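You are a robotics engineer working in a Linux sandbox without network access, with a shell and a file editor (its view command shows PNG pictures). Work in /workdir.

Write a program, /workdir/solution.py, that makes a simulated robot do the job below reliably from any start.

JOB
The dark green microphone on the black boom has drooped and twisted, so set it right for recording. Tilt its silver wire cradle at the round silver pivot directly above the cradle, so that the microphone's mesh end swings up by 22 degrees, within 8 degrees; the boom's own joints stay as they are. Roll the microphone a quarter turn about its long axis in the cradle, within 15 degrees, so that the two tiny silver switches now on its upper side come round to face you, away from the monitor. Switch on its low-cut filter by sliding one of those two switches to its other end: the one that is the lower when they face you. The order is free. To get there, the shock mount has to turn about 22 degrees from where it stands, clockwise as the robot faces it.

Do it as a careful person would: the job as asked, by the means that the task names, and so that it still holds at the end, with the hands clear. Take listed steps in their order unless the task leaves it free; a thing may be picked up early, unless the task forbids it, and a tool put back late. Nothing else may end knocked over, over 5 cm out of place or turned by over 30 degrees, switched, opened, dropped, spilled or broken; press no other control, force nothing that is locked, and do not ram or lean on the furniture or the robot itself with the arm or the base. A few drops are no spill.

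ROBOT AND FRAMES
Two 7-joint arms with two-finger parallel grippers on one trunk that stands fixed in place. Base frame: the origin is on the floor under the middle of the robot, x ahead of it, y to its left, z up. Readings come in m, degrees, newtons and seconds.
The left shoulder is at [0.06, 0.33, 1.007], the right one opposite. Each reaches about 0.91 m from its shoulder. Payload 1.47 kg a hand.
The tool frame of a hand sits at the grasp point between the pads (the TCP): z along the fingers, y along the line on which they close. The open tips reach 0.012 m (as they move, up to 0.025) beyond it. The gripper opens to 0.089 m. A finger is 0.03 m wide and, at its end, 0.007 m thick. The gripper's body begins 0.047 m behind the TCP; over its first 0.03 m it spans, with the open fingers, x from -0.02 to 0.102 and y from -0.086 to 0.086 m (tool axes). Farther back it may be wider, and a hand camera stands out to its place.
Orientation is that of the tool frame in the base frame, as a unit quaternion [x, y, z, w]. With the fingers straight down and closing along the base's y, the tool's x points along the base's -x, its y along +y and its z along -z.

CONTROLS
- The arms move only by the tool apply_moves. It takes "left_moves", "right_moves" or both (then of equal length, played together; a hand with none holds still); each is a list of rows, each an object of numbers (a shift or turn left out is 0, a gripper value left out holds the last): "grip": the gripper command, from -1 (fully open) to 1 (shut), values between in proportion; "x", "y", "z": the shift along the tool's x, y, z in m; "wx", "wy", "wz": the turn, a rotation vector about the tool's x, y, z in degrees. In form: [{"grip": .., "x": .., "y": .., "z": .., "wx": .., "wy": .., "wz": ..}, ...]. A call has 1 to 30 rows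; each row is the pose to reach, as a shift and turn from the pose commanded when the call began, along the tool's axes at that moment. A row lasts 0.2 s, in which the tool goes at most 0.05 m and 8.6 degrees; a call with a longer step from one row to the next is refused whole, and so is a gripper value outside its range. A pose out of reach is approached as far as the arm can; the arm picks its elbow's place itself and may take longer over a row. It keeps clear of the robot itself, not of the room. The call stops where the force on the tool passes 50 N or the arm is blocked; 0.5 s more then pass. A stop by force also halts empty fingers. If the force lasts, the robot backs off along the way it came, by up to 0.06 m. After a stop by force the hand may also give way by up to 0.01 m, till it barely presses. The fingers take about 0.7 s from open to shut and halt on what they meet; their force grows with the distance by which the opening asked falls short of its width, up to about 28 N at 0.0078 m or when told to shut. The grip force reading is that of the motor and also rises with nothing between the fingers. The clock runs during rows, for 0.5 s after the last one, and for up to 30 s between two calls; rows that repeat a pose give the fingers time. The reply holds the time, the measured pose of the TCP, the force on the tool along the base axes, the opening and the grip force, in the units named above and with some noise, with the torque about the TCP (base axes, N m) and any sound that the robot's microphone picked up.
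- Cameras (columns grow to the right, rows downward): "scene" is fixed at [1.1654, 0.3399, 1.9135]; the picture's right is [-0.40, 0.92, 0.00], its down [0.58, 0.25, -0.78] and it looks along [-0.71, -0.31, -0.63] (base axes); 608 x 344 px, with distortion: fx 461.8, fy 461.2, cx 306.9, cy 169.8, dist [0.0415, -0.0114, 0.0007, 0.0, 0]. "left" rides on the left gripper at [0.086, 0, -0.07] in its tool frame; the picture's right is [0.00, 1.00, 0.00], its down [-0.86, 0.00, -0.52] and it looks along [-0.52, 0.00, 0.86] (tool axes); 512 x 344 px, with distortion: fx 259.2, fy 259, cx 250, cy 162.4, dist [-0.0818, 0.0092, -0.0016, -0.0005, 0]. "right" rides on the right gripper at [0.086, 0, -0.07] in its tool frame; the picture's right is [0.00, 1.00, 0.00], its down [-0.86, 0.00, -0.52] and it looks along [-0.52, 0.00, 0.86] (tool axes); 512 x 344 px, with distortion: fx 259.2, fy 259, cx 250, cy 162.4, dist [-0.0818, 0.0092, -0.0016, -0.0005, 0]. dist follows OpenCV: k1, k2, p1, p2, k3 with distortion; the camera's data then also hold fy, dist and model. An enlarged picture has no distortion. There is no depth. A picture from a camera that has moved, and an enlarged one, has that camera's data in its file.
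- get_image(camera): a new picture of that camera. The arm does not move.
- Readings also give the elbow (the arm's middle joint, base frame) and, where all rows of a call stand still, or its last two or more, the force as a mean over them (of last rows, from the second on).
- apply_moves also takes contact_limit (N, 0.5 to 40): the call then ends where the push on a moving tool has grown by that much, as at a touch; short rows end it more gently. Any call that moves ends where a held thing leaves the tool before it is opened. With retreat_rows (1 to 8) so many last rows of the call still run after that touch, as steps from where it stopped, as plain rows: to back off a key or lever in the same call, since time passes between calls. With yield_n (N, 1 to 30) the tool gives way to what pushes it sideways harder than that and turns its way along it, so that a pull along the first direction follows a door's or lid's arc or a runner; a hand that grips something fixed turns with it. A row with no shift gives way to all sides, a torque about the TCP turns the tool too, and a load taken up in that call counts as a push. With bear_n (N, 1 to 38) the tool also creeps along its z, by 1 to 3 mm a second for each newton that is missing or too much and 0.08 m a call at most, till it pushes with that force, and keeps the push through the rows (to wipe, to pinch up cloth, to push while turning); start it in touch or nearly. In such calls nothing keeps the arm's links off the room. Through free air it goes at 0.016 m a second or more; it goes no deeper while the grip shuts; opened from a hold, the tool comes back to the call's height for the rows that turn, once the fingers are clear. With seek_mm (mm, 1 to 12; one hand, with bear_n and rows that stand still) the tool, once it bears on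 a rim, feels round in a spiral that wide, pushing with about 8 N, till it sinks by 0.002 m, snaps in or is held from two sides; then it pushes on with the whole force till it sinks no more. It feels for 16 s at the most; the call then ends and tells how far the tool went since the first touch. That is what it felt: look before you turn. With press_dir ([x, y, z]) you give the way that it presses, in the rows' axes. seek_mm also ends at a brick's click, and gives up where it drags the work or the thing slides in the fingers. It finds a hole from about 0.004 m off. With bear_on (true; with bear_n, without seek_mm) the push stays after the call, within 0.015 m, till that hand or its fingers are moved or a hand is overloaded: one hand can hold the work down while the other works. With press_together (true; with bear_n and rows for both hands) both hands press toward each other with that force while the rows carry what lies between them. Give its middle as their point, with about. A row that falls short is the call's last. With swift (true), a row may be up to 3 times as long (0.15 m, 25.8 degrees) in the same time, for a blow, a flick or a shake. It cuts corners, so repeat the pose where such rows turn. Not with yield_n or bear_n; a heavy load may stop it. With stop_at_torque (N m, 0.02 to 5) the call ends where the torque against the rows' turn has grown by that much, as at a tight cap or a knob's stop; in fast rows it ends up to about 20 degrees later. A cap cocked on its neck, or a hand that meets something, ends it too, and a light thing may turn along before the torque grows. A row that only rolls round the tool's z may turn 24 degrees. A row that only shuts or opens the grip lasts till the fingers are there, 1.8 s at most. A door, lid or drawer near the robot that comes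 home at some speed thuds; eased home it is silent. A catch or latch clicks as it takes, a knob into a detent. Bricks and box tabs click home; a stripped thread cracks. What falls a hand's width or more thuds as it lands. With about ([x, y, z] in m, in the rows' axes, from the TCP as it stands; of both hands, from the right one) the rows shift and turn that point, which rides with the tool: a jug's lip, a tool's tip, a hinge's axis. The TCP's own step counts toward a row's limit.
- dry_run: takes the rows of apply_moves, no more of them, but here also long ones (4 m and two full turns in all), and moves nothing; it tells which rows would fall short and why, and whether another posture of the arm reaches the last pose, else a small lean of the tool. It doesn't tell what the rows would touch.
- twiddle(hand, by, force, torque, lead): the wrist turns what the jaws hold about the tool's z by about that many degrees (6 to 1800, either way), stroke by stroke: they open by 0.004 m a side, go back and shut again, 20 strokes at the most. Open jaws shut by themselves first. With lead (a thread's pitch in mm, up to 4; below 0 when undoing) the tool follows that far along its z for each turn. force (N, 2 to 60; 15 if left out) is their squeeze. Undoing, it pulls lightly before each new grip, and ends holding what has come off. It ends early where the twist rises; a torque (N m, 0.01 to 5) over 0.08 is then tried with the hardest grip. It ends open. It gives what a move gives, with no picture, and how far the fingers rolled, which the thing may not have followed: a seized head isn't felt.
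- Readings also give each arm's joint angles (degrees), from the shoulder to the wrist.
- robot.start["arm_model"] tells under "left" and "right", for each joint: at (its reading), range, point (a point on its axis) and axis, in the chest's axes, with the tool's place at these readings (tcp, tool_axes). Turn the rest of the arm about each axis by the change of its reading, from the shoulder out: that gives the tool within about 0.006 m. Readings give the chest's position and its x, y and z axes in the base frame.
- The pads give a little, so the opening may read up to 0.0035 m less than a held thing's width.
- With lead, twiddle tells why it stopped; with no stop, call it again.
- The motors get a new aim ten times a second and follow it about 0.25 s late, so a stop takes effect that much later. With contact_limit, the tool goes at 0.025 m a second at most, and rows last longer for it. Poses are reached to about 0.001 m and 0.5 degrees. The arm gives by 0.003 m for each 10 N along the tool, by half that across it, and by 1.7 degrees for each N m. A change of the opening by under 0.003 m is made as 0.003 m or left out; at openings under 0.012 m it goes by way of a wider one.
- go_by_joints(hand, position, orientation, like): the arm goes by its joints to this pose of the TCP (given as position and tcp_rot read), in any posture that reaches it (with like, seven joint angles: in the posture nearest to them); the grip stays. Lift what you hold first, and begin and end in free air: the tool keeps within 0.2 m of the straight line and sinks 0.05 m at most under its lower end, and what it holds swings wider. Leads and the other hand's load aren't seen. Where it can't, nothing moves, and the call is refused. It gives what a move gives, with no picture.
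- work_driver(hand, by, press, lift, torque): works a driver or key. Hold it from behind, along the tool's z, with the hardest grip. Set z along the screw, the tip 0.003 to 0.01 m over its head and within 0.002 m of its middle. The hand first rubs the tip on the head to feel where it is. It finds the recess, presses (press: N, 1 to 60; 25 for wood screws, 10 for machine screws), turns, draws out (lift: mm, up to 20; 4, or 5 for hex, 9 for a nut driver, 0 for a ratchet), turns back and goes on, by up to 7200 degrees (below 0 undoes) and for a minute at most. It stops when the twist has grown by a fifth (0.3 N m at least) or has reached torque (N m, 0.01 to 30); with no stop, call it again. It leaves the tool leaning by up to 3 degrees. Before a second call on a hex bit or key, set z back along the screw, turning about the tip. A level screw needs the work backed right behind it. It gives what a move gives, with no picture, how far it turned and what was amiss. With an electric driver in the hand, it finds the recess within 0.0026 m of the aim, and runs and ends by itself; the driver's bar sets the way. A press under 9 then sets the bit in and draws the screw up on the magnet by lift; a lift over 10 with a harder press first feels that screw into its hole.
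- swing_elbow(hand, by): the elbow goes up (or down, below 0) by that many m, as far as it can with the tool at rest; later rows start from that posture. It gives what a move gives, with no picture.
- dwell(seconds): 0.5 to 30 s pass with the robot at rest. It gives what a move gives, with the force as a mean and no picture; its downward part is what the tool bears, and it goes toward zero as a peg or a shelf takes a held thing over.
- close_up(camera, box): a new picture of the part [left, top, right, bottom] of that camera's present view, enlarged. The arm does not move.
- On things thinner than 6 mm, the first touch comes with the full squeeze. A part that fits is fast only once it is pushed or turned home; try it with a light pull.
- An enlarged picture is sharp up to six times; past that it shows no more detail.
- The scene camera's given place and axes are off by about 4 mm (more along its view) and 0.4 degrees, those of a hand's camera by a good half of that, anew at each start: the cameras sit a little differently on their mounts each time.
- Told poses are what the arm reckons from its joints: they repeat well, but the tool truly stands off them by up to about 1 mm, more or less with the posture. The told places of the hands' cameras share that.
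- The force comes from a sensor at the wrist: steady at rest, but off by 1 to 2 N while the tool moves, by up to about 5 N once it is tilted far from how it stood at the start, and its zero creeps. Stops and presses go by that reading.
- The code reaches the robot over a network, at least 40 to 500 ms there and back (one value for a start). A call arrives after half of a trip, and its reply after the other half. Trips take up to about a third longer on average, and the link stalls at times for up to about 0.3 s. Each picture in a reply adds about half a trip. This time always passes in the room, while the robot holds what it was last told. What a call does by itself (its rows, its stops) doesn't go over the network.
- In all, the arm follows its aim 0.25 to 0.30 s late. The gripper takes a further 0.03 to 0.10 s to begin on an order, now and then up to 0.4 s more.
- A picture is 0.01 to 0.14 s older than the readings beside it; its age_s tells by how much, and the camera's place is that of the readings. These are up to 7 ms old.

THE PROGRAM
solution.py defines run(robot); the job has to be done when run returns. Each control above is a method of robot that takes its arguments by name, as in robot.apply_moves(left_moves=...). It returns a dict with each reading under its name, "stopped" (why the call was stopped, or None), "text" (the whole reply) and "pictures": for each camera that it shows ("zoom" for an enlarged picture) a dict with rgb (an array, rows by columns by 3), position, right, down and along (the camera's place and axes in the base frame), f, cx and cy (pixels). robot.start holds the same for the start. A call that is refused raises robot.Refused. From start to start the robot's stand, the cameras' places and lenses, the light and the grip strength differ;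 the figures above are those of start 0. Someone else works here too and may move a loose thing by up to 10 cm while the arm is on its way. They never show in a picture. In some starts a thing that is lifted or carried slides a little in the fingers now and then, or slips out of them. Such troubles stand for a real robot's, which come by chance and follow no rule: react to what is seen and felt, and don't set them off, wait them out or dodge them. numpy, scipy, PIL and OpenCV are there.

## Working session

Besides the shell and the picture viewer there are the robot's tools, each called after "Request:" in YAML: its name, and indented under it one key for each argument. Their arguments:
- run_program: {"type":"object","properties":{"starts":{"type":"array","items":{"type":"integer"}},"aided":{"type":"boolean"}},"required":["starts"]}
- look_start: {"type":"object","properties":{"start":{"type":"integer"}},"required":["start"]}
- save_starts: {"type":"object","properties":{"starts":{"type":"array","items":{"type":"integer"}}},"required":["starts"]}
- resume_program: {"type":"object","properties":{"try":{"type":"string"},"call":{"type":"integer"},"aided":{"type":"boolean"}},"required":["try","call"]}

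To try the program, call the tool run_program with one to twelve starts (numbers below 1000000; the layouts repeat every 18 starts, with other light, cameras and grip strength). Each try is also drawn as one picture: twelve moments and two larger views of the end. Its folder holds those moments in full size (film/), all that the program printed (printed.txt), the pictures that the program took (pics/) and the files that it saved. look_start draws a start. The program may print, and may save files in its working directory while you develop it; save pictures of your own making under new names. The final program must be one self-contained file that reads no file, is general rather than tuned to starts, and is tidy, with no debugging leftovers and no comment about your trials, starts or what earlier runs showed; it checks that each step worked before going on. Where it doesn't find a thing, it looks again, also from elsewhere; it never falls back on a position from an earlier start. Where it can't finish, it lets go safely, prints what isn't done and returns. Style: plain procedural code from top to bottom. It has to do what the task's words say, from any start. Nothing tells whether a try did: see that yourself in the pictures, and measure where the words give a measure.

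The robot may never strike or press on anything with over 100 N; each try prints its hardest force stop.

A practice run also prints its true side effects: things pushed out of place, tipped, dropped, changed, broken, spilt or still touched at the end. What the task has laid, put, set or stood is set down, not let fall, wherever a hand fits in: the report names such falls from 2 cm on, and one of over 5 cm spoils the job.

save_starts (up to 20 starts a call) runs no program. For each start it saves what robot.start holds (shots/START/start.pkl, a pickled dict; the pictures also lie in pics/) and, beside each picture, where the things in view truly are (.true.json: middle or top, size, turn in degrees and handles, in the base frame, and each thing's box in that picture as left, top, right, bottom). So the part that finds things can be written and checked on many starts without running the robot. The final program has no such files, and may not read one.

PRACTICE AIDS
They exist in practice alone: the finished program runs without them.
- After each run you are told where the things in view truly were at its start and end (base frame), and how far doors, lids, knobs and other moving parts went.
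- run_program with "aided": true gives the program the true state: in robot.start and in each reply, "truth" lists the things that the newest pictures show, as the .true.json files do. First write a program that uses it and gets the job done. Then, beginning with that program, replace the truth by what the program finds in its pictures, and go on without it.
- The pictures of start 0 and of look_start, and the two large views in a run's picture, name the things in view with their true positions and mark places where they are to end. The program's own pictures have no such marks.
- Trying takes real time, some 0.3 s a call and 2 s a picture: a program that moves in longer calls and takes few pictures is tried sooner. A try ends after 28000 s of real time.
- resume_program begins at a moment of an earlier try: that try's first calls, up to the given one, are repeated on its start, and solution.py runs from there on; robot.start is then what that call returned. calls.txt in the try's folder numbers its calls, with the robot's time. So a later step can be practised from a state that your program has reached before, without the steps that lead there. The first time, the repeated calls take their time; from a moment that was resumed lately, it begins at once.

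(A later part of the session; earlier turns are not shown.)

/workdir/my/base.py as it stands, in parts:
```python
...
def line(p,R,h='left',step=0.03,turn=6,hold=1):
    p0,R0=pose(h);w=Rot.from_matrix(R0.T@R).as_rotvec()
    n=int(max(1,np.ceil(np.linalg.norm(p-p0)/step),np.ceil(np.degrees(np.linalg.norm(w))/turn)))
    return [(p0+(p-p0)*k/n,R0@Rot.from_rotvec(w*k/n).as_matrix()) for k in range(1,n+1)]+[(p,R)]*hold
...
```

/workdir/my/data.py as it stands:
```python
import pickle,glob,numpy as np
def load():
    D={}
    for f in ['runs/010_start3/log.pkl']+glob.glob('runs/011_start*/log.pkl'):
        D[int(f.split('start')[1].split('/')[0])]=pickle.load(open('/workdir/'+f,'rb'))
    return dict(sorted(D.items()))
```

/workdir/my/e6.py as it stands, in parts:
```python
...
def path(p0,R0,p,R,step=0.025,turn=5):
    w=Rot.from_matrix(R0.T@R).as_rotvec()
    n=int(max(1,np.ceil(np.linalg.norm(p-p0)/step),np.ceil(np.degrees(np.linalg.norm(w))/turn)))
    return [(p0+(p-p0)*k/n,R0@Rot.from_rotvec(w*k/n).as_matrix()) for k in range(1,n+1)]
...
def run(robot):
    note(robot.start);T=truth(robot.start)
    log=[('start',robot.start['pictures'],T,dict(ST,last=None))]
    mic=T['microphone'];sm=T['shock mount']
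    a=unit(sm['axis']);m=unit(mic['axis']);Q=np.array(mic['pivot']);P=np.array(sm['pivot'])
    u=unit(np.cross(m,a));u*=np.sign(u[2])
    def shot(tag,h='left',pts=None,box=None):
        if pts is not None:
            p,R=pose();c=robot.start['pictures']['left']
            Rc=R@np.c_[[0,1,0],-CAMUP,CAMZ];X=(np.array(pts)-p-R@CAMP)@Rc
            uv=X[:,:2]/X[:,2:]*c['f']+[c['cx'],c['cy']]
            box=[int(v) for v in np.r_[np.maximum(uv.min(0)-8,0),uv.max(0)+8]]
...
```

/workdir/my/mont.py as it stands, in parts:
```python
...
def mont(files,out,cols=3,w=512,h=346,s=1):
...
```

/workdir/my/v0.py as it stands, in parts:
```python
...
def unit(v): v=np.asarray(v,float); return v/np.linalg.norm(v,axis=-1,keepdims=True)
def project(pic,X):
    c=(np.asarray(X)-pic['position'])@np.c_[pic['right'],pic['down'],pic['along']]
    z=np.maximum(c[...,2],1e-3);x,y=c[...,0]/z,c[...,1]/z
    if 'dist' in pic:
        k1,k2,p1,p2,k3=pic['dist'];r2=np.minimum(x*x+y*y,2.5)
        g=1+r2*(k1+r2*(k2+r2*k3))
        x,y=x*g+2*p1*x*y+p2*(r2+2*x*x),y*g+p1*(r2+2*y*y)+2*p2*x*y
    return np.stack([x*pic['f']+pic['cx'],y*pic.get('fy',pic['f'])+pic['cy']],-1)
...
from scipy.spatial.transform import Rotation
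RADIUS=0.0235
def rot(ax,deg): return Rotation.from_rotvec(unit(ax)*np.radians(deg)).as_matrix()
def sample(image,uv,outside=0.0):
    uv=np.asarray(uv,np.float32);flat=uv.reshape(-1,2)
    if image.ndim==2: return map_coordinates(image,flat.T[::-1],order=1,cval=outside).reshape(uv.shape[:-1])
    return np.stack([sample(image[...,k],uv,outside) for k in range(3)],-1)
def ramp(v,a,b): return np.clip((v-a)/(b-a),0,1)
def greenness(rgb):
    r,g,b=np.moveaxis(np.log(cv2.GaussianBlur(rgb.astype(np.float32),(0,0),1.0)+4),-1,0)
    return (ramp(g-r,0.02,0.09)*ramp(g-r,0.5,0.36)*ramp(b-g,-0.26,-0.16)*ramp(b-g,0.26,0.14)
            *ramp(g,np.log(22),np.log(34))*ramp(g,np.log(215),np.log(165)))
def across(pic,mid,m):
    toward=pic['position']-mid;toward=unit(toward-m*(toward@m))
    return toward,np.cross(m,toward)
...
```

View /workdir/my/m0.png

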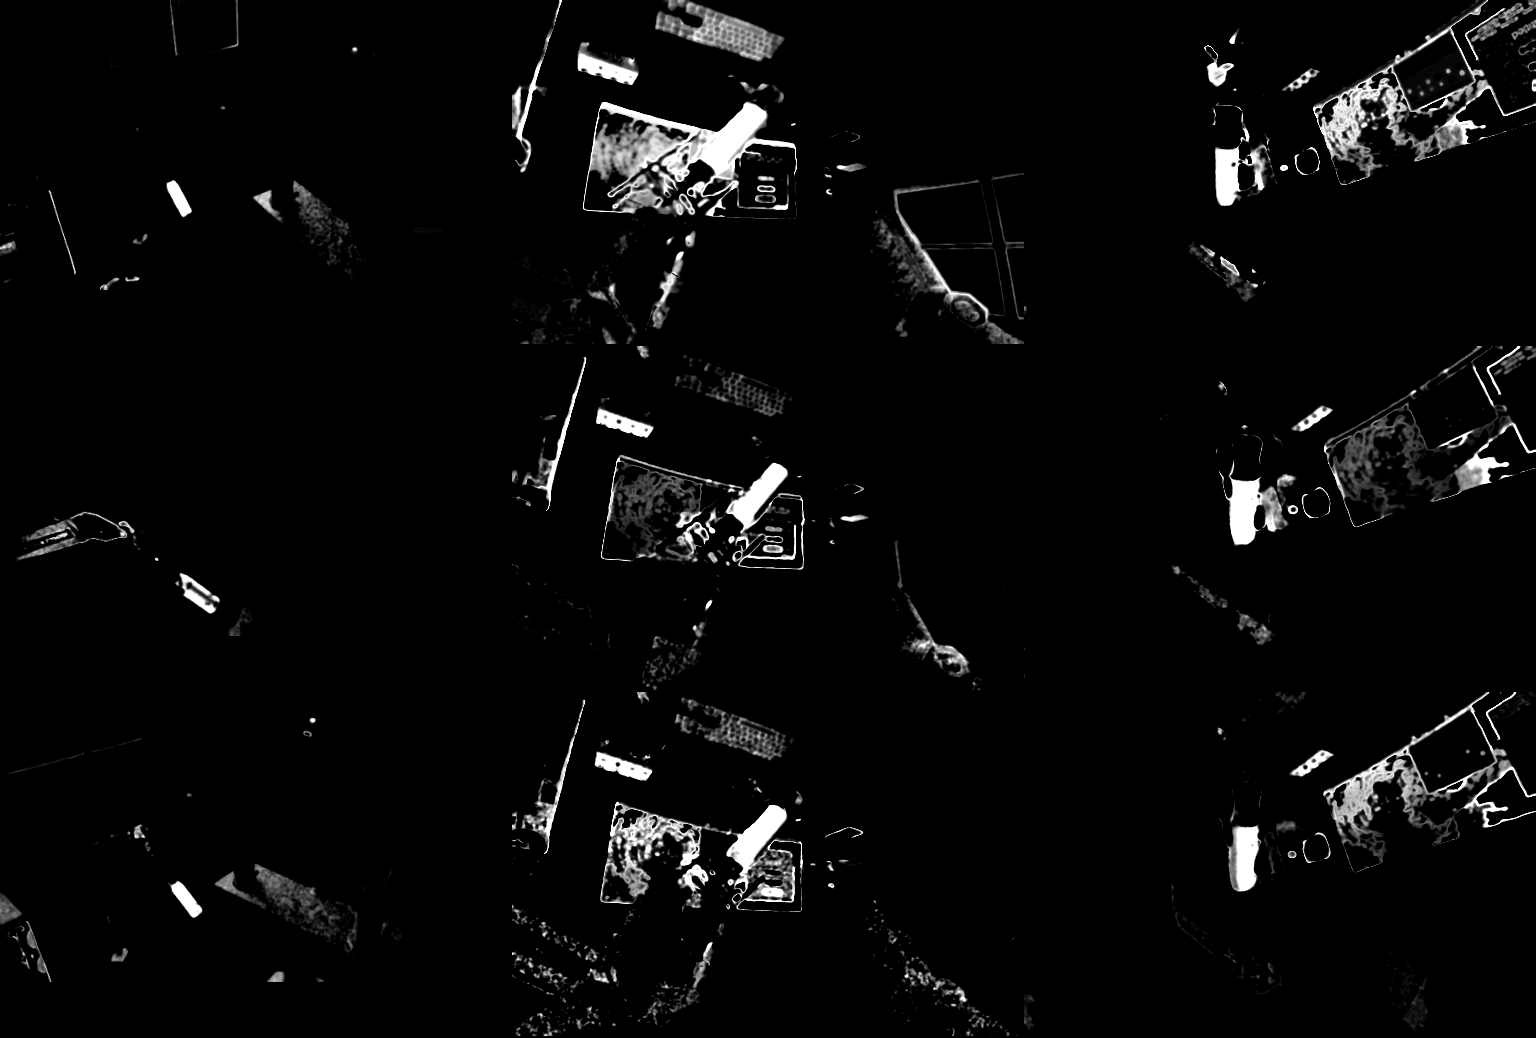

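```bash
cd /workdir; cat >> my/v0.py <<'E'
def outline(pic,mid,m,reach,lean):
    """two silhouette lines as pairs of points in space, and their strength"""
    n,t=across(pic,mid,m)
    far=(pic['position']-mid)@n
    half=RADIUS*far/np.sqrt(far**2-RADIUS**2)
    step=0.0002
    S=np.arange(-0.036,0.0361,0.001);T=np.arange(-0.05,0.05,step)
    uv=project(pic,mid+S[:,None,None]*m+T[None,:,None]*t)
    rgb=cv2.GaussianBlur(pic['rgb'].astype(np.float32),(0,0),0.8)
    strip=np.sqrt(sample(rgb,uv,np.nan)+8)
    strip=np.concatenate([strip.mean(-1,keepdims=True),2.5*(strip-strip.mean(-1,keepdims=True))],-1)
    gt=np.linalg.norm(gaussian_filter(strip,(1,1.5,0),order=(0,1,0)),axis=-1)*5
    gs=np.linalg.norm(gaussian_filter(strip,(1,1.5,0),order=(1,0,0)),axis=-1)
    edge=np.maximum(gt-gs,0);edge=np.nan_to_num(edge/(edge+0.7))
    green=sample(greenness(pic['rgb']),uv)
    slopes=np.arange(-lean,lean+1e-6,0.004)
    at=np.stack(np.broadcast_arrays(np.arange(len(T))[None,None,:]+(slopes[:,None,None]*S[None,:,None])/step,np.arange(len(S))[None,:,None]),-1)
    E=sample(edge,at).mean(1);G=np.cumsum(sample(green-0.4,at).mean(1),1)*step/RADIUS
    sides=[]
    for sign in (-1,1):
        peaks=np.argwhere((E==maximum_filter(E,5))&(abs(T-sign*half)<reach))
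        peaks=peaks[np.argsort(-E[tuple(peaks.T)])[:25]]
        sides.append(peaks)
    best=None
    for i,j in sides[0]:
        for k,l in sides[1]:
            score=E[i,j]+E[k,l]+0.4*(G[k,l]-G[i,j])-0.1*((T[l]-T[j]-2*half)/(0.3*reach))**2-0.1*((slopes[k]-slopes[i])/(0.25*lean))**2
            if best is None or score>best[0]: best=(score,(i,j),(k,l))
    lines=[]
    for i,j in best[1:]:
        w=E[max(i-3,0):i+4,j-3:j+4];w=np.maximum(w-0.9*E[i,j],0)
        a=(w.sum(0)@T[j-3:j+4])/w.sum();b=(w.sum(1)@slopes[max(i-3,0):i+4])/w.sum()
        lines.append([mid+s*m+(a+b*s)*t for s in (-0.036,0.036)])
    return np.array(lines),np.array([E[best[1]],E[best[2]]])
def fit_axis(views,mid,m,radius=RADIUS):
    a=unit(np.cross(m,[1,0,0]));b=np.cross(m,a)
    def pose(v): return mid+v[0]*a+v[1]*b,unit(m+(v[2]*a+v[3]*b)/0.036)
    def misses(v):
        c,d=pose(v);out=[]
        for eye,lines in views:
            for (p,q),sign in zip(lines,(1,-1)):
                normal=unit(np.cross(p-eye,q-eye));normal*=np.sign(normal@(lines.mean((0,1))-p))
                out+=[(c+s*d-eye)@normal-radius for s in (-0.036,0.036)]
        return np.array(out)
    r=least_squares(lambda v:misses(v)*1000,np.zeros(4),x_scale=0.001)
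    return (*pose(r.x),r.fun)
E
cat > my/t2.py <<'E'
import sys,time;sys.path.insert(0,'my')
from data import *;from mont import mont;from v0 import *
np.set_printoptions(precision=2,suppress=True,linewidth=170)
D=load();ims=[];rng=np.random.default_rng(0)
for k,L in D.items():
    for ids in ((4,6),(7,8),(9,10)):
        if k in (1,4,7) and ids[0]==9: continue
        T=L[ids[0]][2]['microphone'];Q=np.array(T['pivot']);m=unit(T['axis'])
        pics=[L[i][1]['zoom'] for i in ids]
        mid=Q+0.072*m+unit(rng.normal(size=3))*0.008;mm=rot(np.cross(m,rng.normal(size=3)),7)@m
        t=time.time()
        for reach,lean in ((0.014,0.2),(0.003,0.06)):
            o=[outline(p,mid,mm,reach,lean) for p in pics]
            mid,mm,res=fit_axis([(p['position'],l[0]) for p,l in zip(pics,o)],mid,mm)
            if reach>0.01: res0=res
        e=mid-Q;n,tt=across(pics[0],mid,m)
        print(k,ids,'E',np.r_[o[0][1],o[1][1]],'lat',np.array([e@n,e@tt])*1000,'ang',np.degrees([mm@n,mm@tt]),'res0',abs(res0).max().round(2),'res',res,round(time.time()-t,1))
E
python3 my/t2.py
```

```text
1 (4, 6) E [0.73 0.8  0.87 0.77] lat [-0.13 -1.05] ang [-0.11  0.02] res0 0.79 res [-0.66 -0.57 -0.28 -0.29 -0.34 -0.17 -0.71 -0.46] 0.6
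1 (7, 8) E [0.86 0.85 0.72 0.77] lat [-0.22 -0.42] ang [-0.22 -0.07] res0 0.65 res [-0.23 -0.26 -0.57 -0.58 -0.66 -0.57 -0.33 -0.26] 0.5
2 (4, 6) E [0.76 0.74 0.85 0.81] lat [-0.2  -1.53] ang [0.41 0.39] res0 0.94 res [-0.92 -0.91 -0.49 -0.46 -0.25 -0.28 -0.7  -0.74] 0.5
2 (7, 8) E [0.85 0.87 0.7  0.78] lat [ 0.24 -0.87] ang [ 0.23 -0.09] res0 1.14 res [-0.31 -0.36 -0.87 -0.84 -1.16 -0.92 -0.62 -0.44] 0.5
2 (9, 10) E [0.82 0.84 0.85 0.84] lat [ 0.12 -0.71] ang [-0.11  0.08] res0 1.51 res [-0.51 -0.46 -1.1  -1.02 -1.43 -1.36 -0.87 -0.84] 0.5
3 (4, 6) E [0.77 0.75 0.87 0.8 ] lat [ 0.55 -0.74] ang [0.24 0.64] res0 0.54 res [-0.48 -0.51 -0.25 -0.26 -0.14 -0.18 -0.38 -0.44] 0.5
3 (7, 8) E [0.87 0.84 0.66 0.76] lat [ 0.11 -0.6 ] ang [0.1  0.42] res0 0.75 res [-0.18 -0.17 -0.5  -0.43 -0.64 -0.5  -0.33 -0.25] 0.5
3 (9, 10) E [0.78 0.85 0.86 0.85] lat [ 0.62 -0.37] ang [-0.18 -0.06] res0 0.84 res [-0.17 -0.14 -0.46 -0.41 -0.73 -0.68 -0.47 -0.44] 0.5
4 (4, 6) E [0.73 0.74 0.81 0.78] lat [ 1.09 -1.15] ang [0.65 0.46] res0 0.63 res [-0.62 -0.63 -0.32 -0.32 -0.19 -0.2  -0.5  -0.52] 0.5
4 (7, 8) E [0.81 0.81 0.67 0.77] lat [-0.36 -0.48] ang [ 0.32 -0.1 ] res0 0.77 res [-0.05 -0.1  -0.34 -0.35 -0.68 -0.53 -0.41 -0.3 ] 0.5
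5 (4, 6) E [0.74 0.76 0.85 0.75] lat [-0.41  1.29] ang [-0.01  0.49] res0 0.54 res [-0.53 -0.4  -0.21 -0.18 -0.32 -0.18 -0.64 -0.41] 0.5
5 (7, 8) E [0.84 0.85 0.71 0.79] lat [1.16 1.8 ] ang [-0.05  0.24] res0 0.49 res [-0.22 -0.25 -0.46 -0.45 -0.44 -0.29 -0.19 -0.08] 0.5
5 (9, 10) E [0.79 0.85 0.85 0.83] lat [0.49 2.18] ang [-0.05  0.3 ] res0 0.71 res [-0.28 -0.22 -0.58 -0.48 -0.7  -0.62 -0.4  -0.37] 0.5
6 (4, 6) E [0.74 0.73 0.84 0.8 ] lat [ 1.47 -1.4 ] ang [0.19 0.28] res0 0.42 res [-0.37 -0.35 -0.22 -0.19 -0.04 -0.09 -0.2  -0.26] 0.5
6 (7, 8) E [0.84 0.83 0.68 0.75] lat [-0.21 -1.29] ang [-0.31 -0.14] res0 0.71 res [ 0.05 -0.02 -0.2  -0.19 -0.64 -0.39 -0.42 -0.24] 0.5
6 (9, 10) E [0.78 0.83 0.84 0.82] lat [ 0.36 -0.76] ang [-0.02 -0.34] res0 1.02 res [-0.01  0.04 -0.32 -0.23 -0.88 -0.8  -0.63 -0.59] 0.5
7 (4, 6) E [0.77 0.76 0.86 0.8 ] lat [ 1.08 -3.15] ang [0.41 0.61] res0 0.66 res [-0.75 -0.55 -0.42 -0.27 -0.14 -0.21 -0.49 -0.5 ] 0.5
7 (7, 8) E [0.85 0.82 0.69 0.78] lat [-0.53 -3.27] ang [-0.09  0.52] res0 1.04 res [-0.2  -0.22 -0.67 -0.58 -1.   -0.72 -0.55 -0.37] 0.5
8 (4, 6) E [0.76 0.74 0.87 0.81] lat [ 3.73 -0.97] ang [0.12 0.31] res0 0.68 res [-0.65 -0.51 -0.42 -0.28 -0.   -0.11 -0.27 -0.35] 0.5
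8 (7, 8) E [0.86 0.85 0.69 0.77] lat [ 2.18 -2.48] ang [0.01 0.06] res0 0.75 res [ 0.01 -0.05 -0.31 -0.29 -0.78 -0.52 -0.5  -0.31] 0.5
8 (9, 10) E [0.81 0.85 0.84 0.85] lat [ 0.2  -0.48] ang [0.02 0.08] res0 0.67 res [ 0.08  0.11 -0.11 -0.05 -0.57 -0.54 -0.43 -0.43] 0.5
11 (4, 6) E [0.73 0.71 0.83 0.79] lat [ 0.2  -1.49] ang [0.71 0.48] res0 1.18 res [-1.24 -0.94 -0.65 -0.4  -0.36 -0.5  -0.97 -1.03] 0.5
11 (7, 8) E [0.83 0.85 0.67 0.75] lat [-0.3  -0.14] ang [ 0.12 -0.05] res0 1.38 res [-0.43 -0.49 -1.1  -1.12 -1.35 -1.2  -0.7  -0.58] 0.5
11 (9, 10) E [0.79 0.83 0.84 0.82] lat [-0.31  0.04] ang [0.02 0.02] res0 1.64 res [-0.48 -0.41 -1.1  -1.   -1.56 -1.51 -0.97 -0.96] 0.5
13 (4, 6) E [0.77 0.73 0.87 0.79] lat [-0.65  0.79] ang [0.44 0.47] res0 0.88 res [-0.86 -0.86 -0.4  -0.41 -0.35 -0.34 -0.81 -0.79] 0.5
13 (7, 8) E [0.81 0.87 0.7  0.75] lat [-0.18  1.18] ang [0.56 0.3 ] res0 0.97 res [-0.5  -0.27 -1.03 -0.67 -0.94 -0.79 -0.4  -0.4 ] 0.5
13 (9, 10) E [0.77 0.84 0.84 0.82] lat [0.11 2.68] ang [-0.13  0.56] res0 1.17 res [-0.37 -0.37 -0.84 -0.78 -1.15 -0.96 -0.7  -0.57] 0.5
14 (4, 6) E [0.77 0.76 0.82 0.79] lat [ 0.66 -3.18] ang [-0.14  0.56] res0 1.33 res [-1.13 -1.06 -0.55 -0.56 -0.44 -0.29 -1.03 -0.81] 0.5
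14 (7, 8) E [0.82 0.79 0.67 0.75] lat [-0.18 -2.47] ang [0.44 0.32] res0 1.53 res [-0.3  -0.46 -0.99 -0.99 -1.46 -0.98 -0.81 -0.44] 0.5
14 (9, 10) E [0.78 0.83 0.19 0.82] lat [-1.28 -1.84] ang [0.5  0.36] res0 1.72 res [-0.48 -0.45 -0.42 -0.39  0.48  0.45  0.51  0.47] 0.5
15 (4, 6) E [0.76 0.78 0.86 0.75] lat [-0.56  1.44] ang [0.21 0.28] res0 0.3 res [-0.27 -0.26 -0.07 -0.13 -0.24 -0.09 -0.44 -0.23] 0.5
15 (7, 8) E [0.85 0.86 0.72 0.8 ] lat [0.57 2.14] ang [-0.4   0.04] res0 0.43 res [-0.22 -0.23 -0.42 -0.4  -0.32 -0.23 -0.11 -0.05] 0.5
15 (9, 10) E [0.8  0.86 0.86 0.84] lat [2.56 1.53] ang [-0.05 -0.33] res0 0.67 res [-0.31 -0.26 -0.59 -0.51 -0.62 -0.56 -0.34 -0.32] 0.5
16 (4, 6) E [0.75 0.71 0.84 0.79] lat [-1.19 -0.08] ang [0.84 0.41] res0 0.85 res [-0.79 -0.84 -0.38 -0.42 -0.31 -0.3  -0.72 -0.73] 0.5
16 (7, 8) E [0.83 0.82 0.67 0.75] lat [-0.02  0.79] ang [ 0.22 -0.09] res0 1.11 res [-0.34 -0.3  -0.94 -0.75 -1.22 -0.87 -0.64 -0.43] 0.5
16 (9, 10) E [0.77 0.82 0.83 0.81] lat [-1.01  1.35] ang [0.32 0.25] res0 1.49 res [-0.41 -0.37 -0.94 -0.85 -1.29 -1.18 -0.79 -0.73] 0.5
```

```bash
cd /workdir; sed -i 's/^RADIUS=0.0235/RADIUS=0.023/' my/v0.py; cat > my/t3.py <<'E'
import sys,time;sys.path.insert(0,'my')
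from data import *;from mont import mont;from v0 import *
np.set_printoptions(precision=2,suppress=True,linewidth=170)
D=load();ims=[]
for k,ids in ((3,(6,)),(3,(7,)),(3,(8,)),(3,(10,)),(15,(9,)),(15,(13,))):
    L=D[k]
    T=L[ids[0]][2]['microphone'];Q=np.array(T['pivot']);m=unit(T['axis']);a=unit(L[0][2]['shock mount']['axis'])
    pics=[L[i][1]['zoom'] for i in ids]
    mid=Q+0.072*m;mm=m
    for reach,lean in ((0.006,0.1),(0.003,0.06)):
        o=[outline(p,mid,mm,reach,lean) for p in pics]
        mid,mm,res=fit_axis([(p['position'],l[0]) for p,l in zip(pics,o)],mid,mm)
    u=unit(np.cross(mm,a));u*=np.sign(u[2]);w=np.cross(u,mm)
    roll=T['now']
    S=np.arange(0.130,0.02,-0.000125);TH=np.radians(np.arange(-90,50,0.3125)+90-roll)
    X=mid+(S-0.072)[:,None,None]*mm+RADIUS*(np.cos(TH)[:,None]*u+np.sin(TH)[:,None]*w)[None]
    im=sample(pics[0]['rgb'].astype(np.float32),project(pics[0],X))[:,:,::-1].astype(np.uint8).copy()
    for s in range(30,130,10): y=int((0.13-s/1000)/0.000125);cv2.line(im,(0,y),(12,y),(0,255,255));cv2.putText(im,str(s),(14,y+4),0,0.4,(0,255,255))
    for t in range(-80,50,20): x=int((t+90)/0.3125);cv2.line(im,(x,500),(x,512),(0,255,255));cv2.putText(im,str(t),(x-10,528),0,0.4,(0,255,255))
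    ims.append(im);print(k,ids,roll,w@a,(mid-Q-0.072*m)*1000)
cv2.imwrite('my/m0.png',np.hstack([ims[0],ims[2],ims[3],ims[5]]))
E
python3 my/t3.py
```

```text
3 (6,) 90.0 0.9983239795820772 [-1.6   0.87  0.98]
3 (7,) -0.0 0.9976023920138797 [-1.35  0.78  0.86]
3 (8,) -0.0 0.9990932249498861 [-1.07  0.14  0.31]
3 (10,) 1.0 0.9986900109114093 [0.04 0.15 0.23]
15 (9,) 3.2 0.9992349485012901 [-1.36  1.54  2.86]
15 (13,) 3.2 0.9994042161113431 [-0.93  1.43  2.56]
```

View /workdir/my/m0.png

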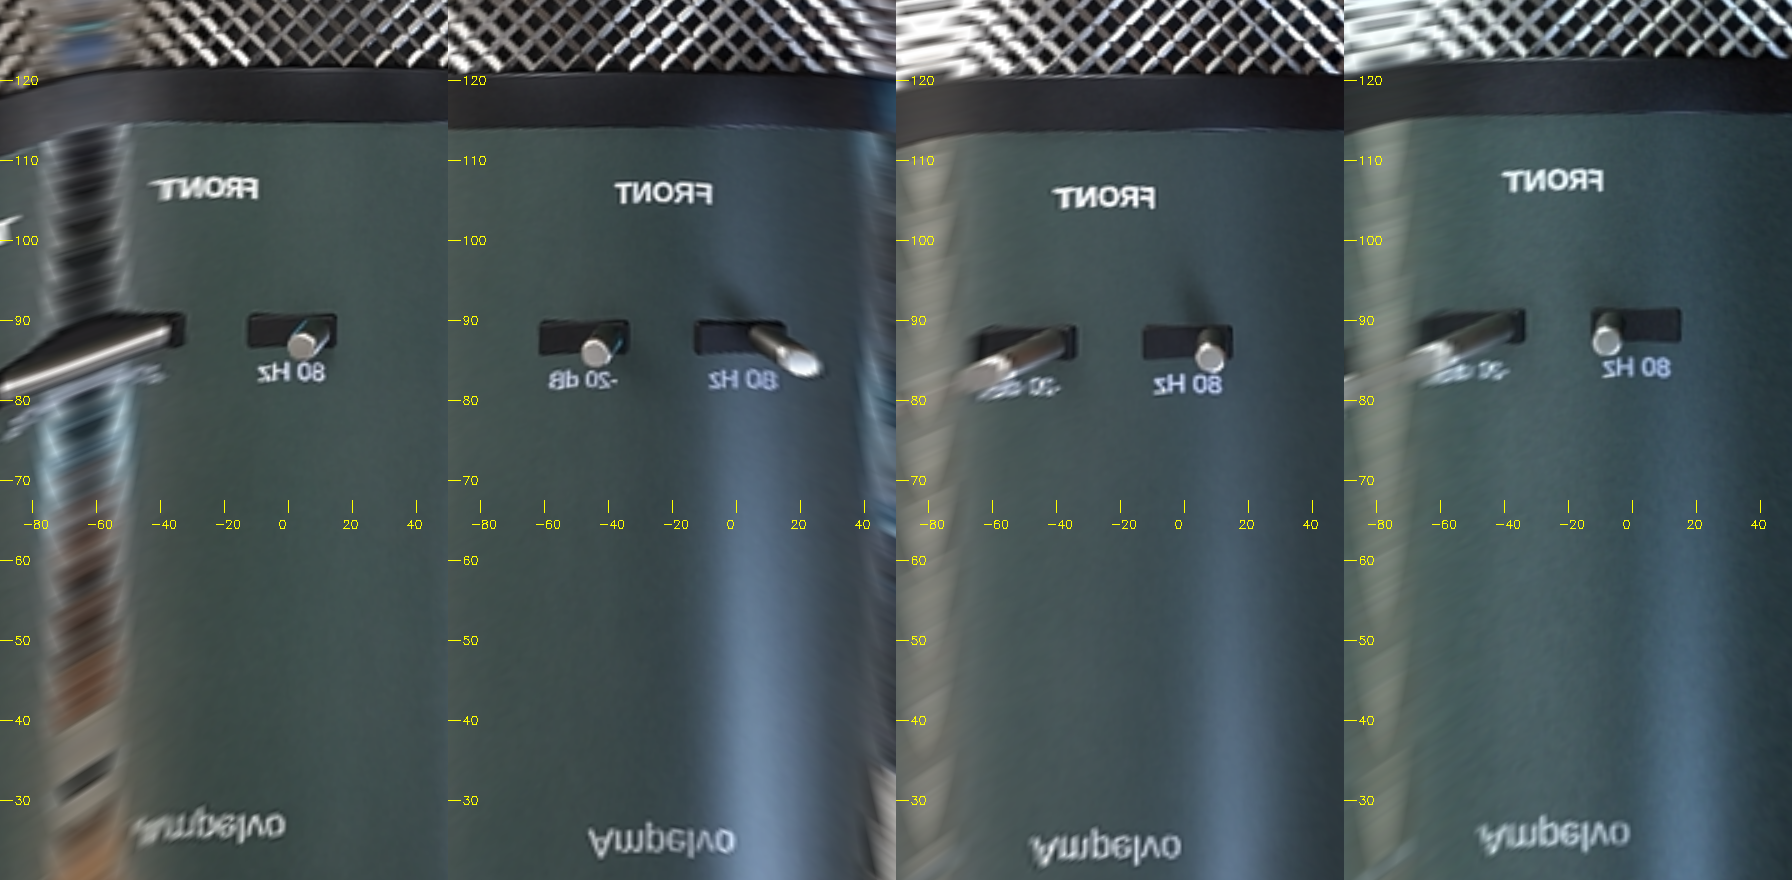

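```bash
cd /workdir; cat >> my/v0.py <<'E'
from scipy.ndimage import median_filter, uniform_filter, shift as nd_shift
SLOT_TURN=24.3
# along (m), round (degrees), height, width, +1 light / -1 dark
MARKS=[(0.0177,0,0.0028,30,1),(-0.0054,-SLOT_TURN,0.0023,22,1),(-0.0054,SLOT_TURN,0.0023,22,1),
       (0,-SLOT_TURN,0.0042,28,-1),(0,SLOT_TURN,0.0042,28,-1),(0.0295,0,0.006,60,-1)]
def read_marks(pic,mid,m):
    n,t=across(pic,mid,m)
    ds,da=0.00025,0.75
    S=np.arange(-0.025,0.075,ds);A=np.arange(-110,110.1,da)
    ring=np.cos(np.radians(A))[:,None]*n+np.sin(np.radians(A))[:,None]*t
    light=np.log(cv2.GaussianBlur(pic['rgb'].astype(np.float32),(0,0),0.7)[...,1]+6)
    flat=sample(light,project(pic,mid+S[:,None,None]*m+RADIUS*ring),np.nan)
    seen=np.isfinite(flat)*ramp(abs(A),68,55)
    flat=np.nan_to_num(flat,nan=np.nanmedian(flat))
    flat-=median_filter(flat,(121,1),mode='reflect')
    shade={1:np.clip(flat,0,0.7)/0.7*seen,-1:np.clip(-flat,0,0.3)/0.3*seen}
    maps=[]
    for s,a,h,w,sign in MARKS:
        size=(round(h/ds)|1,round(w/da)|1)
        box=uniform_filter(shade[sign],size,mode='constant')
        if h<0.005:
            wide=(size[0]+16,size[1]+12)
            box=box-(uniform_filter(shade[sign],wide,mode='constant')*np.prod(wide)-box*np.prod(size))/(np.prod(wide)-np.prod(size))
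        maps.append(nd_shift(box,(-s/ds,-a/da),order=1))
    maps=np.array(maps)
    total=gaussian_filter(np.tensordot([2,1,1,0.7,0.7,1],maps,1),1.5)
    i,j=np.unravel_index(total.argmax(),total.shape)
    other=total[:,abs(A-A[j])>15].max()
    return mid+S[i]*m,ring[j],maps[:,i,j],total[i,j],other,A[j]
E
cat > my/t4.py <<'E'
import sys,time;sys.path.insert(0,'my')
from data import *;from mont import mont;from v0 import *
np.set_printoptions(precision=2,suppress=True,linewidth=170)
D=load();ims=[]
for k,L in D.items():
  for ids in ((4,6),(7,8),(9,10)):
    if k in (1,4,7) and ids[0]==9: continue
    T=L[ids[0]][2]['microphone'];Q=np.array(T['pivot']);m=unit(T['axis']);a=unit(L[0][2]['shock mount']['axis'])
    pics=[L[i][1]['zoom'] for i in ids]
    mid=Q+0.072*m;mm=m
    for reach,lean in ((0.008,0.1),(0.005,0.06)):
        o=[outline(p,mid,mm,reach,lean) for p in pics]
        mid,mm,res=fit_axis([(p['position'],l[0]) for p,l in zip(pics,o)],mid,mm)
    u=unit(np.cross(mm,a));u*=np.sign(u[2]);w=np.cross(u,mm)
    for i,p in zip(ids,pics):
        t=time.time();O,f,parts,tot,other,off=read_marks(p,mid,mm)
        if i==4 and k>3: continue
        print(k,i,'s %.1f'%((O-Q)@m*1000),'ang %.1f'%(np.degrees(np.arctan2(f@w,f@u))-90+T['now']),parts,'%.2f %.2f off %.0f'%(tot,other,off))
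E
python3 my/t4.py
```

```text
1 4 s 90.2 ang 26.9 [-0.   -0.    0.35  0.    0.52  0.97] 1.62 1.07 off 28
1 6 s 90.0 ang -23.3 [0.74 0.53 0.05 0.65 0.09 0.8 ] 3.08 1.86 off 43
1 7 s 90.2 ang -23.8 [0.62 0.05 0.53 0.32 0.74 0.85] 3.14 1.95 off -40
1 8 s 90.5 ang -23.4 [0.7  0.34 0.51 0.64 0.62 0.99] 3.75 2.01 off -6
2 4 s 88.7 ang 27.6 [0.   0.   0.32 0.01 0.55 0.95] 1.60 1.04 off 27
2 6 s 88.7 ang -22.2 [0.74 0.53 0.07 0.67 0.08 0.81] 3.14 1.86 off 42
2 7 s 89.0 ang -23.2 [0.67 0.08 0.52 0.28 0.76 0.85] 3.24 1.95 off -40
2 8 s 88.7 ang -23.4 [0.74 0.33 0.5  0.59 0.62 0.98] 3.77 2.01 off -5
2 9 s 90.0 ang -22.2 [0.71 0.61 0.49 0.55 0.66 0.97] 3.97 2.05 off -16
2 10 s 89.2 ang -23.4 [0.75 0.47 0.35 0.63 0.47 0.92] 3.69 1.81 off 28
3 4 s 88.2 ang 27.2 [ 0.   -0.    0.32  0.    0.5   0.99] 1.59 1.06 off 28
3 6 s 88.7 ang -23.0 [0.73 0.5  0.02 0.64 0.13 0.8 ] 3.05 1.86 off 43
3 7 s 88.2 ang -23.7 [0.62 0.04 0.45 0.3  0.76 0.84] 3.05 1.90 off -41
3 8 s 87.5 ang -22.9 [0.71 0.33 0.42 0.62 0.65 0.99] 3.69 2.06 off -7
3 9 s 88.5 ang -21.7 [0.72 0.52 0.38 0.56 0.64 1.  ] 3.83 2.17 off -18
3 10 s 87.7 ang -23.5 [0.71 0.48 0.32 0.64 0.55 0.99] 3.71 1.82 off 26
4 6 s 89.2 ang -22.8 [0.79 0.65 0.07 0.65 0.08 0.81] 3.34 1.97 off 42
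4 7 s 89.0 ang -23.4 [0.73 0.08 0.56 0.3  0.73 0.84] 3.38 1.96 off -41
4 8 s 89.2 ang -23.1 [0.79 0.45 0.5  0.57 0.6  0.99] 3.98 2.11 off -6
5 6 s 88.2 ang -23.5 [0.77 0.51 0.03 0.65 0.08 0.79] 3.10 1.90 off 44
5 7 s 87.2 ang -23.5 [0.65 0.07 0.43 0.35 0.73 0.86] 3.15 1.84 off -40
5 8 s 87.2 ang -23.1 [0.73 0.37 0.33 0.61 0.67 0.99] 3.73 2.06 off -5
5 9 s 88.5 ang -21.6 [0.76 0.58 0.33 0.58 0.67 1.  ] 3.89 2.19 off -16
5 10 s 88.0 ang -23.2 [0.69 0.48 0.31 0.67 0.55 0.99] 3.68 1.83 off 29
6 6 s 88.0 ang -24.0 [0.77 0.55 0.04 0.67 0.1  0.8 ] 3.21 1.90 off 43
6 7 s 87.5 ang -23.6 [0.69 0.05 0.49 0.31 0.74 0.83] 3.22 1.92 off -41
6 8 s 89.5 ang -23.2 [0.79 0.38 0.41 0.61 0.65 1.  ] 3.90 2.13 off -6
6 9 s 88.7 ang -22.4 [0.79 0.54 0.38 0.54 0.64 1.  ] 4.01 2.17 off -17
6 10 s 90.5 ang -23.6 [0.78 0.52 0.34 0.63 0.6  0.98] 3.91 1.87 off 26
7 6 s 87.2 ang -23.7 [0.77 0.51 0.04 0.66 0.1  0.79] 3.12 1.86 off 43
7 7 s 87.7 ang -24.2 [0.63 0.05 0.45 0.3  0.74 0.83] 3.05 1.87 off -41
7 8 s 87.0 ang -23.8 [0.71 0.32 0.42 0.64 0.68 0.99] 3.69 2.01 off -6
8 6 s 87.2 ang -23.1 [0.72 0.56 0.04 0.63 0.12 0.81] 3.12 1.88 off 42
8 7 s 87.0 ang -23.8 [0.65 0.01 0.53 0.25 0.74 0.81] 3.09 2.00 off -42
8 8 s 87.7 ang -22.3 [0.76 0.35 0.51 0.59 0.61 0.99] 3.85 2.13 off -9
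8 9 s 88.2 ang -22.0 [0.72 0.51 0.45 0.54 0.59 1.  ] 3.90 2.12 off -19
8 10 s 87.2 ang -23.4 [0.73 0.5  0.33 0.65 0.57 1.  ] 3.85 1.85 off 25
11 6 s 88.0 ang -21.8 [0.82 0.56 0.07 0.66 0.01 0.82] 3.27 1.91 off 42
11 7 s 88.0 ang -23.2 [0.72 0.07 0.42 0.21 0.72 0.81] 3.15 1.93 off -42
11 8 s 89.0 ang -23.5 [0.74 0.32 0.41 0.59 0.68 0.97] 3.78 2.04 off -6
11 9 s 88.0 ang -21.9 [0.8  0.55 0.37 0.47 0.65 0.98] 3.96 2.12 off -18
11 10 s 87.7 ang -22.7 [0.7  0.46 0.35 0.64 0.61 0.95] 3.75 1.80 off 26
13 6 s 85.5 ang -22.6 [0.74 0.52 0.06 0.63 0.05 0.78] 3.07 1.83 off 43
13 7 s 84.5 ang -23.8 [0.64 0.06 0.51 0.25 0.74 0.84] 3.13 1.96 off -40
13 8 s 84.0 ang -24.0 [0.76 0.31 0.45 0.61 0.63 0.98] 3.79 2.03 off -5
13 9 s 84.5 ang -22.2 [0.77 0.54 0.47 0.55 0.65 0.98] 4.00 2.14 off -16
13 10 s 83.7 ang -23.8 [0.78 0.49 0.34 0.65 0.49 0.96] 3.81 1.84 off 28
14 6 s 89.5 ang -22.2 [0.72 0.46 0.09 0.66 0.01 0.81] 3.04 1.82 off 42
14 7 s 89.2 ang -22.8 [0.76 0.1  0.44 0.27 0.7  0.83] 3.31 2.04 off -41
14 8 s 89.2 ang -24.1 [0.75 0.41 0.37 0.52 0.6  0.96] 3.72 1.90 off -5
14 9 s 88.7 ang -21.5 [0.81 0.58 0.36 0.46 0.61 0.98] 3.93 2.20 off -17
14 10 s 89.2 ang -23.4 [0.65 0.54 0.33 0.57 0.51 0.89] 3.56 1.81 off 27
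15 6 s 89.7 ang -23.0 [0.74 0.55 0.02 0.65 0.11 0.79] 3.10 1.90 off 44
15 7 s 90.0 ang -24.0 [0.64 0.08 0.45 0.37 0.72 0.87] 3.19 1.89 off -39
15 8 s 89.7 ang -23.0 [0.69 0.35 0.4  0.63 0.63 0.99] 3.70 2.07 off -5
15 9 s 89.7 ang -21.8 [0.75 0.57 0.38 0.54 0.65 1.  ] 3.91 2.16 off -16
15 10 s 89.0 ang -23.3 [0.7  0.47 0.27 0.65 0.55 0.99] 3.67 1.82 off 29
16 6 s 88.0 ang -22.0 [0.78 0.52 0.07 0.66 0.07 0.81] 3.19 1.85 off 42
16 7 s 87.5 ang -23.6 [0.65 0.07 0.49 0.29 0.77 0.85] 3.19 1.90 off -40
16 8 s 88.0 ang -23.7 [0.75 0.33 0.48 0.63 0.65 0.98] 3.83 1.99 off -5
16 9 s 88.0 ang -21.7 [0.79 0.57 0.43 0.55 0.66 0.99] 4.02 2.15 off -17
16 10 s 88.5 ang -23.3 [0.74 0.52 0.36 0.64 0.56 0.94] 3.82 1.86 off 27
```

```bash
cd /workdir; python3 - <<'E'
import sys;sys.path.insert(0,'my')
from data import *;from mont import mont
D=load()
ims=[]
for k,L in D.items():
    if k in (1,4,7): continue
    for i in (11,12): ims.append(L[i][1]['zoom']['rgb'][:,:,::-1].copy())
mont(ims,'my/m0.png',6,256,173)
E
cat runs/011_start2/calls.txt | tail -15 | cut -c1-200; grep -h -i "click" -r runs/*/printed.txt | head -3 | cut -c1-600
```

```text
33 59.5 s apply_moves
34 61.0 s apply_moves
35 62.4 s apply_moves
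36 62.5 s close_up
37 65.3 s apply_moves
38 65.4 s close_up
39 65.5 s close_up
40 67.0 s apply_moves
41 68.4 s apply_moves
42 70.3 s apply_moves
43 71.3 s apply_moves
44 72.6 s apply_moves
45 73.8 s apply_moves
46 73.9 s close_up
47 74.0 s close_up
push  [ -0.4  -6.6 -47.2] [ 0.54 -0.14 -2.8 ] [-81. -57.  88. 108.  21.  -2. 158.] {'shock m': 1.6, 'microph': 0.5, 'low cut': 0.003, 'pad swi': -0.003, 'boom he': -0.1, 'upper b': 0.5} ['heard: click']
```

View /workdir/my/m0.png

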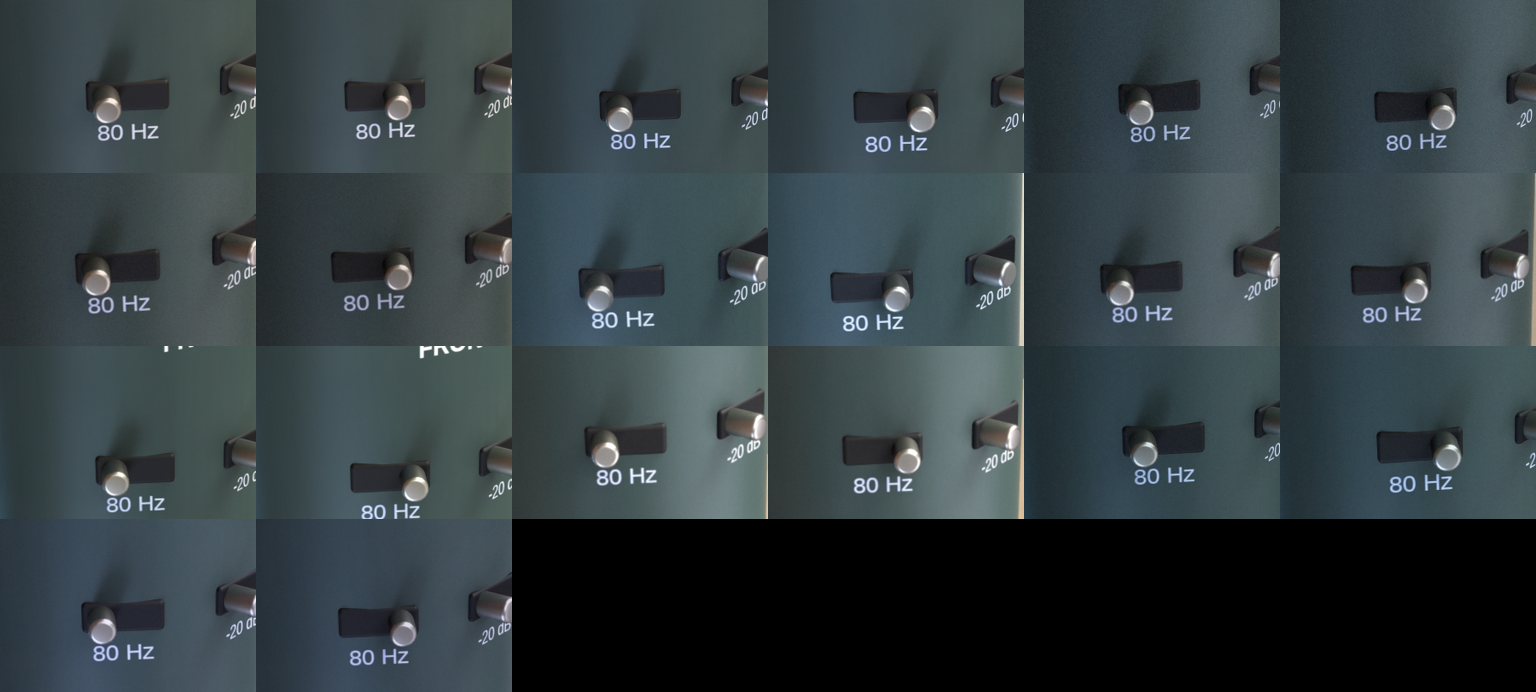

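```bash
cd /workdir; for r in 010_start3 011_start1 011_start2; do echo $r; cut -c1-150 runs/$r/printed.txt | sed -e "s/{.*//" | sed -n '3,8p;17,28p'; done; python3 - <<'E'
import pickle,numpy as np
S=pickle.load(open('shots/0/start.pkl','rb'));M=S['arm_model']['left']
print(M['range'],M['axis'][6],M['point'][6],M['tcp'],M['tool_axes'])
print([k for k in S])
E
```

```text
010_start3
A None err [-0.1  0.   0.4] [-0.   0.2 -0.2] [-30.  -3.  57. 108. -12.  10. 166.] 0.0888 
A None err [-0.2 -0.2 -0.3] [ 0.2  0.  -0.1] [-21.  26.  51.  65.  16.  58. 125.] 0.0888 
in None err [-0.6 -0.3  0.4] [ 0.   0.1 -0.2] [ -0.  41.  42.  52.   5.  51. 131.] 0.0888 
grip None err [-0.7 -0.3  0.3] [ 0.   0.1 -0.2] [ -0.  41.  42.  52.   5.  51. 131.] 0.0453 
roll None err [-0.7 -0.3  0. ] [ 0.1 -0.2 -0.1] [ 14.  24.  18.  82. -17.  14. 164.] 0.0453 
open None err [-0.1  0.3 -0.1] [ 0.  -0.  -0.2] [ 14.  24.  18.  82. -17.  14. 164.] 0.0888 
out None err [ 0.3 -0.2 -0. ] [-0.2  0.1 -0. ] [ 10.  12.  20.  93. -11.  14. 160.] 0.0888 
B None err [ 0.1 -0.2 -0.5] [ 0.  -0.1  0.1] [-16.  16.  40.  75.  26.  51. 120.] 0.0888 
B None err [ 0.6  0.1 -0.1] [ 0.2 -0.   0.2] [-51. -10.  76. 110. -15.   7. 174.] 0.0888 
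pre None err [ 0.3 -0.4 -0. ] [-0.2  0.2  0. ] [-113.  -15.  138.   94.   22.   13.  139.] 0.0888 
in None err [0.2 0.  0.2] [-0.2  0.1  0.1] [-123.  -27.  146.   81.   33.   15.  133.] 0.0888 
grip None err [-0.2 -0.2 -0.2] [ 0.1 -0.1  0.1] [-124.  -27.  146.   81.   33.   15.  132.] 0.0453 
tilt None err [-1.1 -1.   1. ] [ 0.3  0.1 -1.9] [-123.  -27.  138.   71.   16.   39.  130.] 0.0455 
relax None err [-0.5 -0.8  1.2] [ 0.   0.1 -0.3] [-122.  -26.  138.   74.   18.   36.  129.] 0.0453 
open None err [ 0.7 -0.3 -0. ] [ 0.1  0.  -0. ] [-122.  -25.  138.   74.   18.   36.  128.] 0.0888 
out None err [ 0.6 -0.4  0.1] [ 0.1  0.1 -0.1] [-114.  -15.  134.   81.    8.   37.  134.] 0.0888 
C None err [ 0.5 -0.   0.3] [-0.1  0.2  0.1] [-106.   -3.  130.   85.   -4.   43.  138.] 0.0888 
C None err [ 0.3 -0.1  0.3] [ 0.1  0.  -0. ] [-69. -72.  77. 112.  51.  10. 138.] 0.0888 
011_start1
A None err [-0.6 -0.5  0. ] [ 0.  -0.  -0.3] [-27.  -9.  59. 110. -15.  12. 176.] 0.0887 
A None err [0.3 0.3 0.1] [ 0.1  0.1 -0. ] [-13.  14.  40.  78.  29.  53. 122.] 0.0887 
in None err [0.3 0.3 0.6] [-0.1  0.1 -0. ] [  5.  31.  35.  66.  14.  43. 131.] 0.0887 
grip None err [-0.   0.1  0.3] [ 0.   0.  -0.1] [  5.  31.  35.  66.  14.  43. 131.] 0.0452 
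roll None err [0.3 0.  0.3] [-0.1 -0.1 -0.1] [ 31.  19.   3.  87. -20.  13. 174.] 0.0452 
open None err [0.5 0.6 0.2] [-0.   0.  -0.1] [ 31.  19.   3.  87. -20.  13. 174.] 0.0887 
out None err [ 0.1 -0.1  0.2] [-0.   0.  -0.1] [ 38.   8.  -4.  97. -16.  14. 171.] 0.0884 
B None err [ 0.3  0.2 -0.2] [ 0.   0.  -0.1] [ 20.   6.   4.  84.  37.  48. 119.] 0.0884 
B None err [ 0.3  0.1 -0.2] [-0.1  0.1 -0.1] [-44. -20.  73. 112.  -5.   9. 174.] 0.0884 
pre None err [0.3 0.5 0. ] [-0.1 -0.   0. ] [-91. -15. 121.  98.  12.  12. 153.] 0.0884 
in None err [ 0.1  0.  -0.2] [-0.1 -0.1  0. ] [-109.  -26.  136.   87.   25.   13.  144.] 0.0884 
grip None err [-0.   0.1 -0.3] [-0.1 -0.1  0. ] [-108.  -26.  136.   87.   25.   13.  144.] 0.0449 
tilt None err [-1.8 -2.4  1.2] [ 0.2  0.1 -1.5] [-108.  -24.  128.   77.   11.   38.  138.] 0.0459 
relax None err [-1.2 -2.2  1.2] [ 0.3  0.4 -0.5] [-107.  -23.  129.   79.   12.   35.  138.] 0.0452 
open None err [ 0.1  0.3 -0.3] [ 0.2  0.1 -0.3] [-107.  -23.  128.   80.   12.   35.  137.] 0.0887 
out None err [0.4 0.4 0.3] [ 0.   0.1 -0.3] [-94. -13. 120.  85.   1.  38. 144.] 0.0887 
C None err [ 0.4  0.6 -0.1] [-0.2 -0.  -0.2] [-79.   4. 116.  89. -22.  46. 156.] 0.0887 
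C None err [ 0.4 64.8 25.5] [32.4  0.  -0. ] [-100.    6.  140.   97.  -44.   40.  176.] 0.0887 
011_start2
A None err [ 0.4 -0.7  0.2] [ 0.1  0.1 -0. ] [ 17. -10.  13. 116. -20.  11. 175.] 0.0887 
A None err [ 0.2 -0.2  0.3] [-0.  -0.2 -0.2] [ 27.   8. -15.  80.  46.  61. 111.] 0.0887 
in None err [-0.1  0.   0.3] [0.  0.1 0.1] [ 31.  23. -11.  71.  47.  52. 112.] 0.0887 
grip None err [-0.4  0.1  0.1] [-0.2  0.   0.1] [ 31.  23. -11.  71.  47.  52. 112.] 0.0452 
roll None err [-0.4  0.4 -0. ] [0.2 0.2 0.1] [ 56.  15. -27.  94.  17.  11. 143.] 0.0452 
open None err [ 0.6 -0.1 -0.3] [-0.  -0.2 -0.2] [ 56.  15. -27.  95.  17.  10. 142.] 0.0887 
out None err [ 0.5 -0.  -0.2] [ 0.1  0.1 -0.1] [ 62.   3. -32. 104.  -0.  12. 155.] 0.0887 
B None err [0.1 0.1 0.2] [-0.1  0.1  0. ] [ 50.   4. -34.  87.  44.  53. 112.] 0.0887 
B None err [-0.5 -0.5 -0.3] [ 0.1 -0.1  0.1] [-22. -16.  50. 119. -11.   7. 174.] 0.0887 
pre None err [ 0.7 -0.4  0.4] [ 0.2  0.  -0. ] [ -6.   4.  37. 104. -21.  11. 173.] 0.0887 
in None err [-0.1 -0.1 -0.2] [ 0.2  0.  -0. ] [ 16.  14.  15.  94. -26.  10. 176.] 0.0887 
grip None err [-0.1 -0.1 -0.2] [ 0.2  0.  -0. ] [ 16.  14.  15.  94. -26.  10. 176.] 0.0449 
tilt None err [-1.6 -1.3  0.7] [ 0.6  0.1 -1.7] [ 19.  12.  12.  85. -20.  36. 152.] 0.0456 
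relax None err [-1.  -1.6  0.5] [ 0.2 -0.  -0.1] [ 18.  11.  12.  87. -19.  33. 152.] 0.0452 
open None err [0.1 0.5 0.2] [ 0.1  0.2 -0.3] [ 18.  11.  12.  87. -19.  33. 152.] 0.0887 
out None err [ 0.4 -0.2 -0.2] [-0.1  0.  -0.2] [ 18.   2.  12.  92. -16.  36. 150.] 0.0887 
C None err [-0.  -0.1 -0.8] [-0.   0.1 -0.1] [ 17.  -7.  11.  95.  -8.  43. 143.] 0.0887 
C None err [0.9 0.1 0. ] [-0.2  0.2  0. ] [-54. -62.  71. 124.   1.   6. 176.] 0.0887 
[[-175.0, 175.0], [-116.0, 118.0], [-175.0, 175.0], [-3.0, 181.0], [-175.0, 175.0], [-95.0, 178.0], [-175.0, 175.0]] [-0.0018, 0.0017, 1.0] [0.327, 0.3304, 0.3728] [0.3273, 0.3301, 0.223] [[-1.0, -0.0015, -0.0018], [-0.0015, 1.0, -0.0017], [0.0018, -0.0017, -1.0]]
['stopped', 'text', 'clock', 'left_position', 'left_tcp_rot', 'left_ft_force', 'left_moment', 'left_width', 'left_grasp_force', 'left_joint angles', 'left_elbow', 'right_position', 'right_tcp_rot', 'right_ft_force', 'right_moment', 'right_width', 'right_grasp_force', 'right_joint angles', 'right_elbow', 'chest position', 'chest axes', 'pictures', 'arm_model']
```

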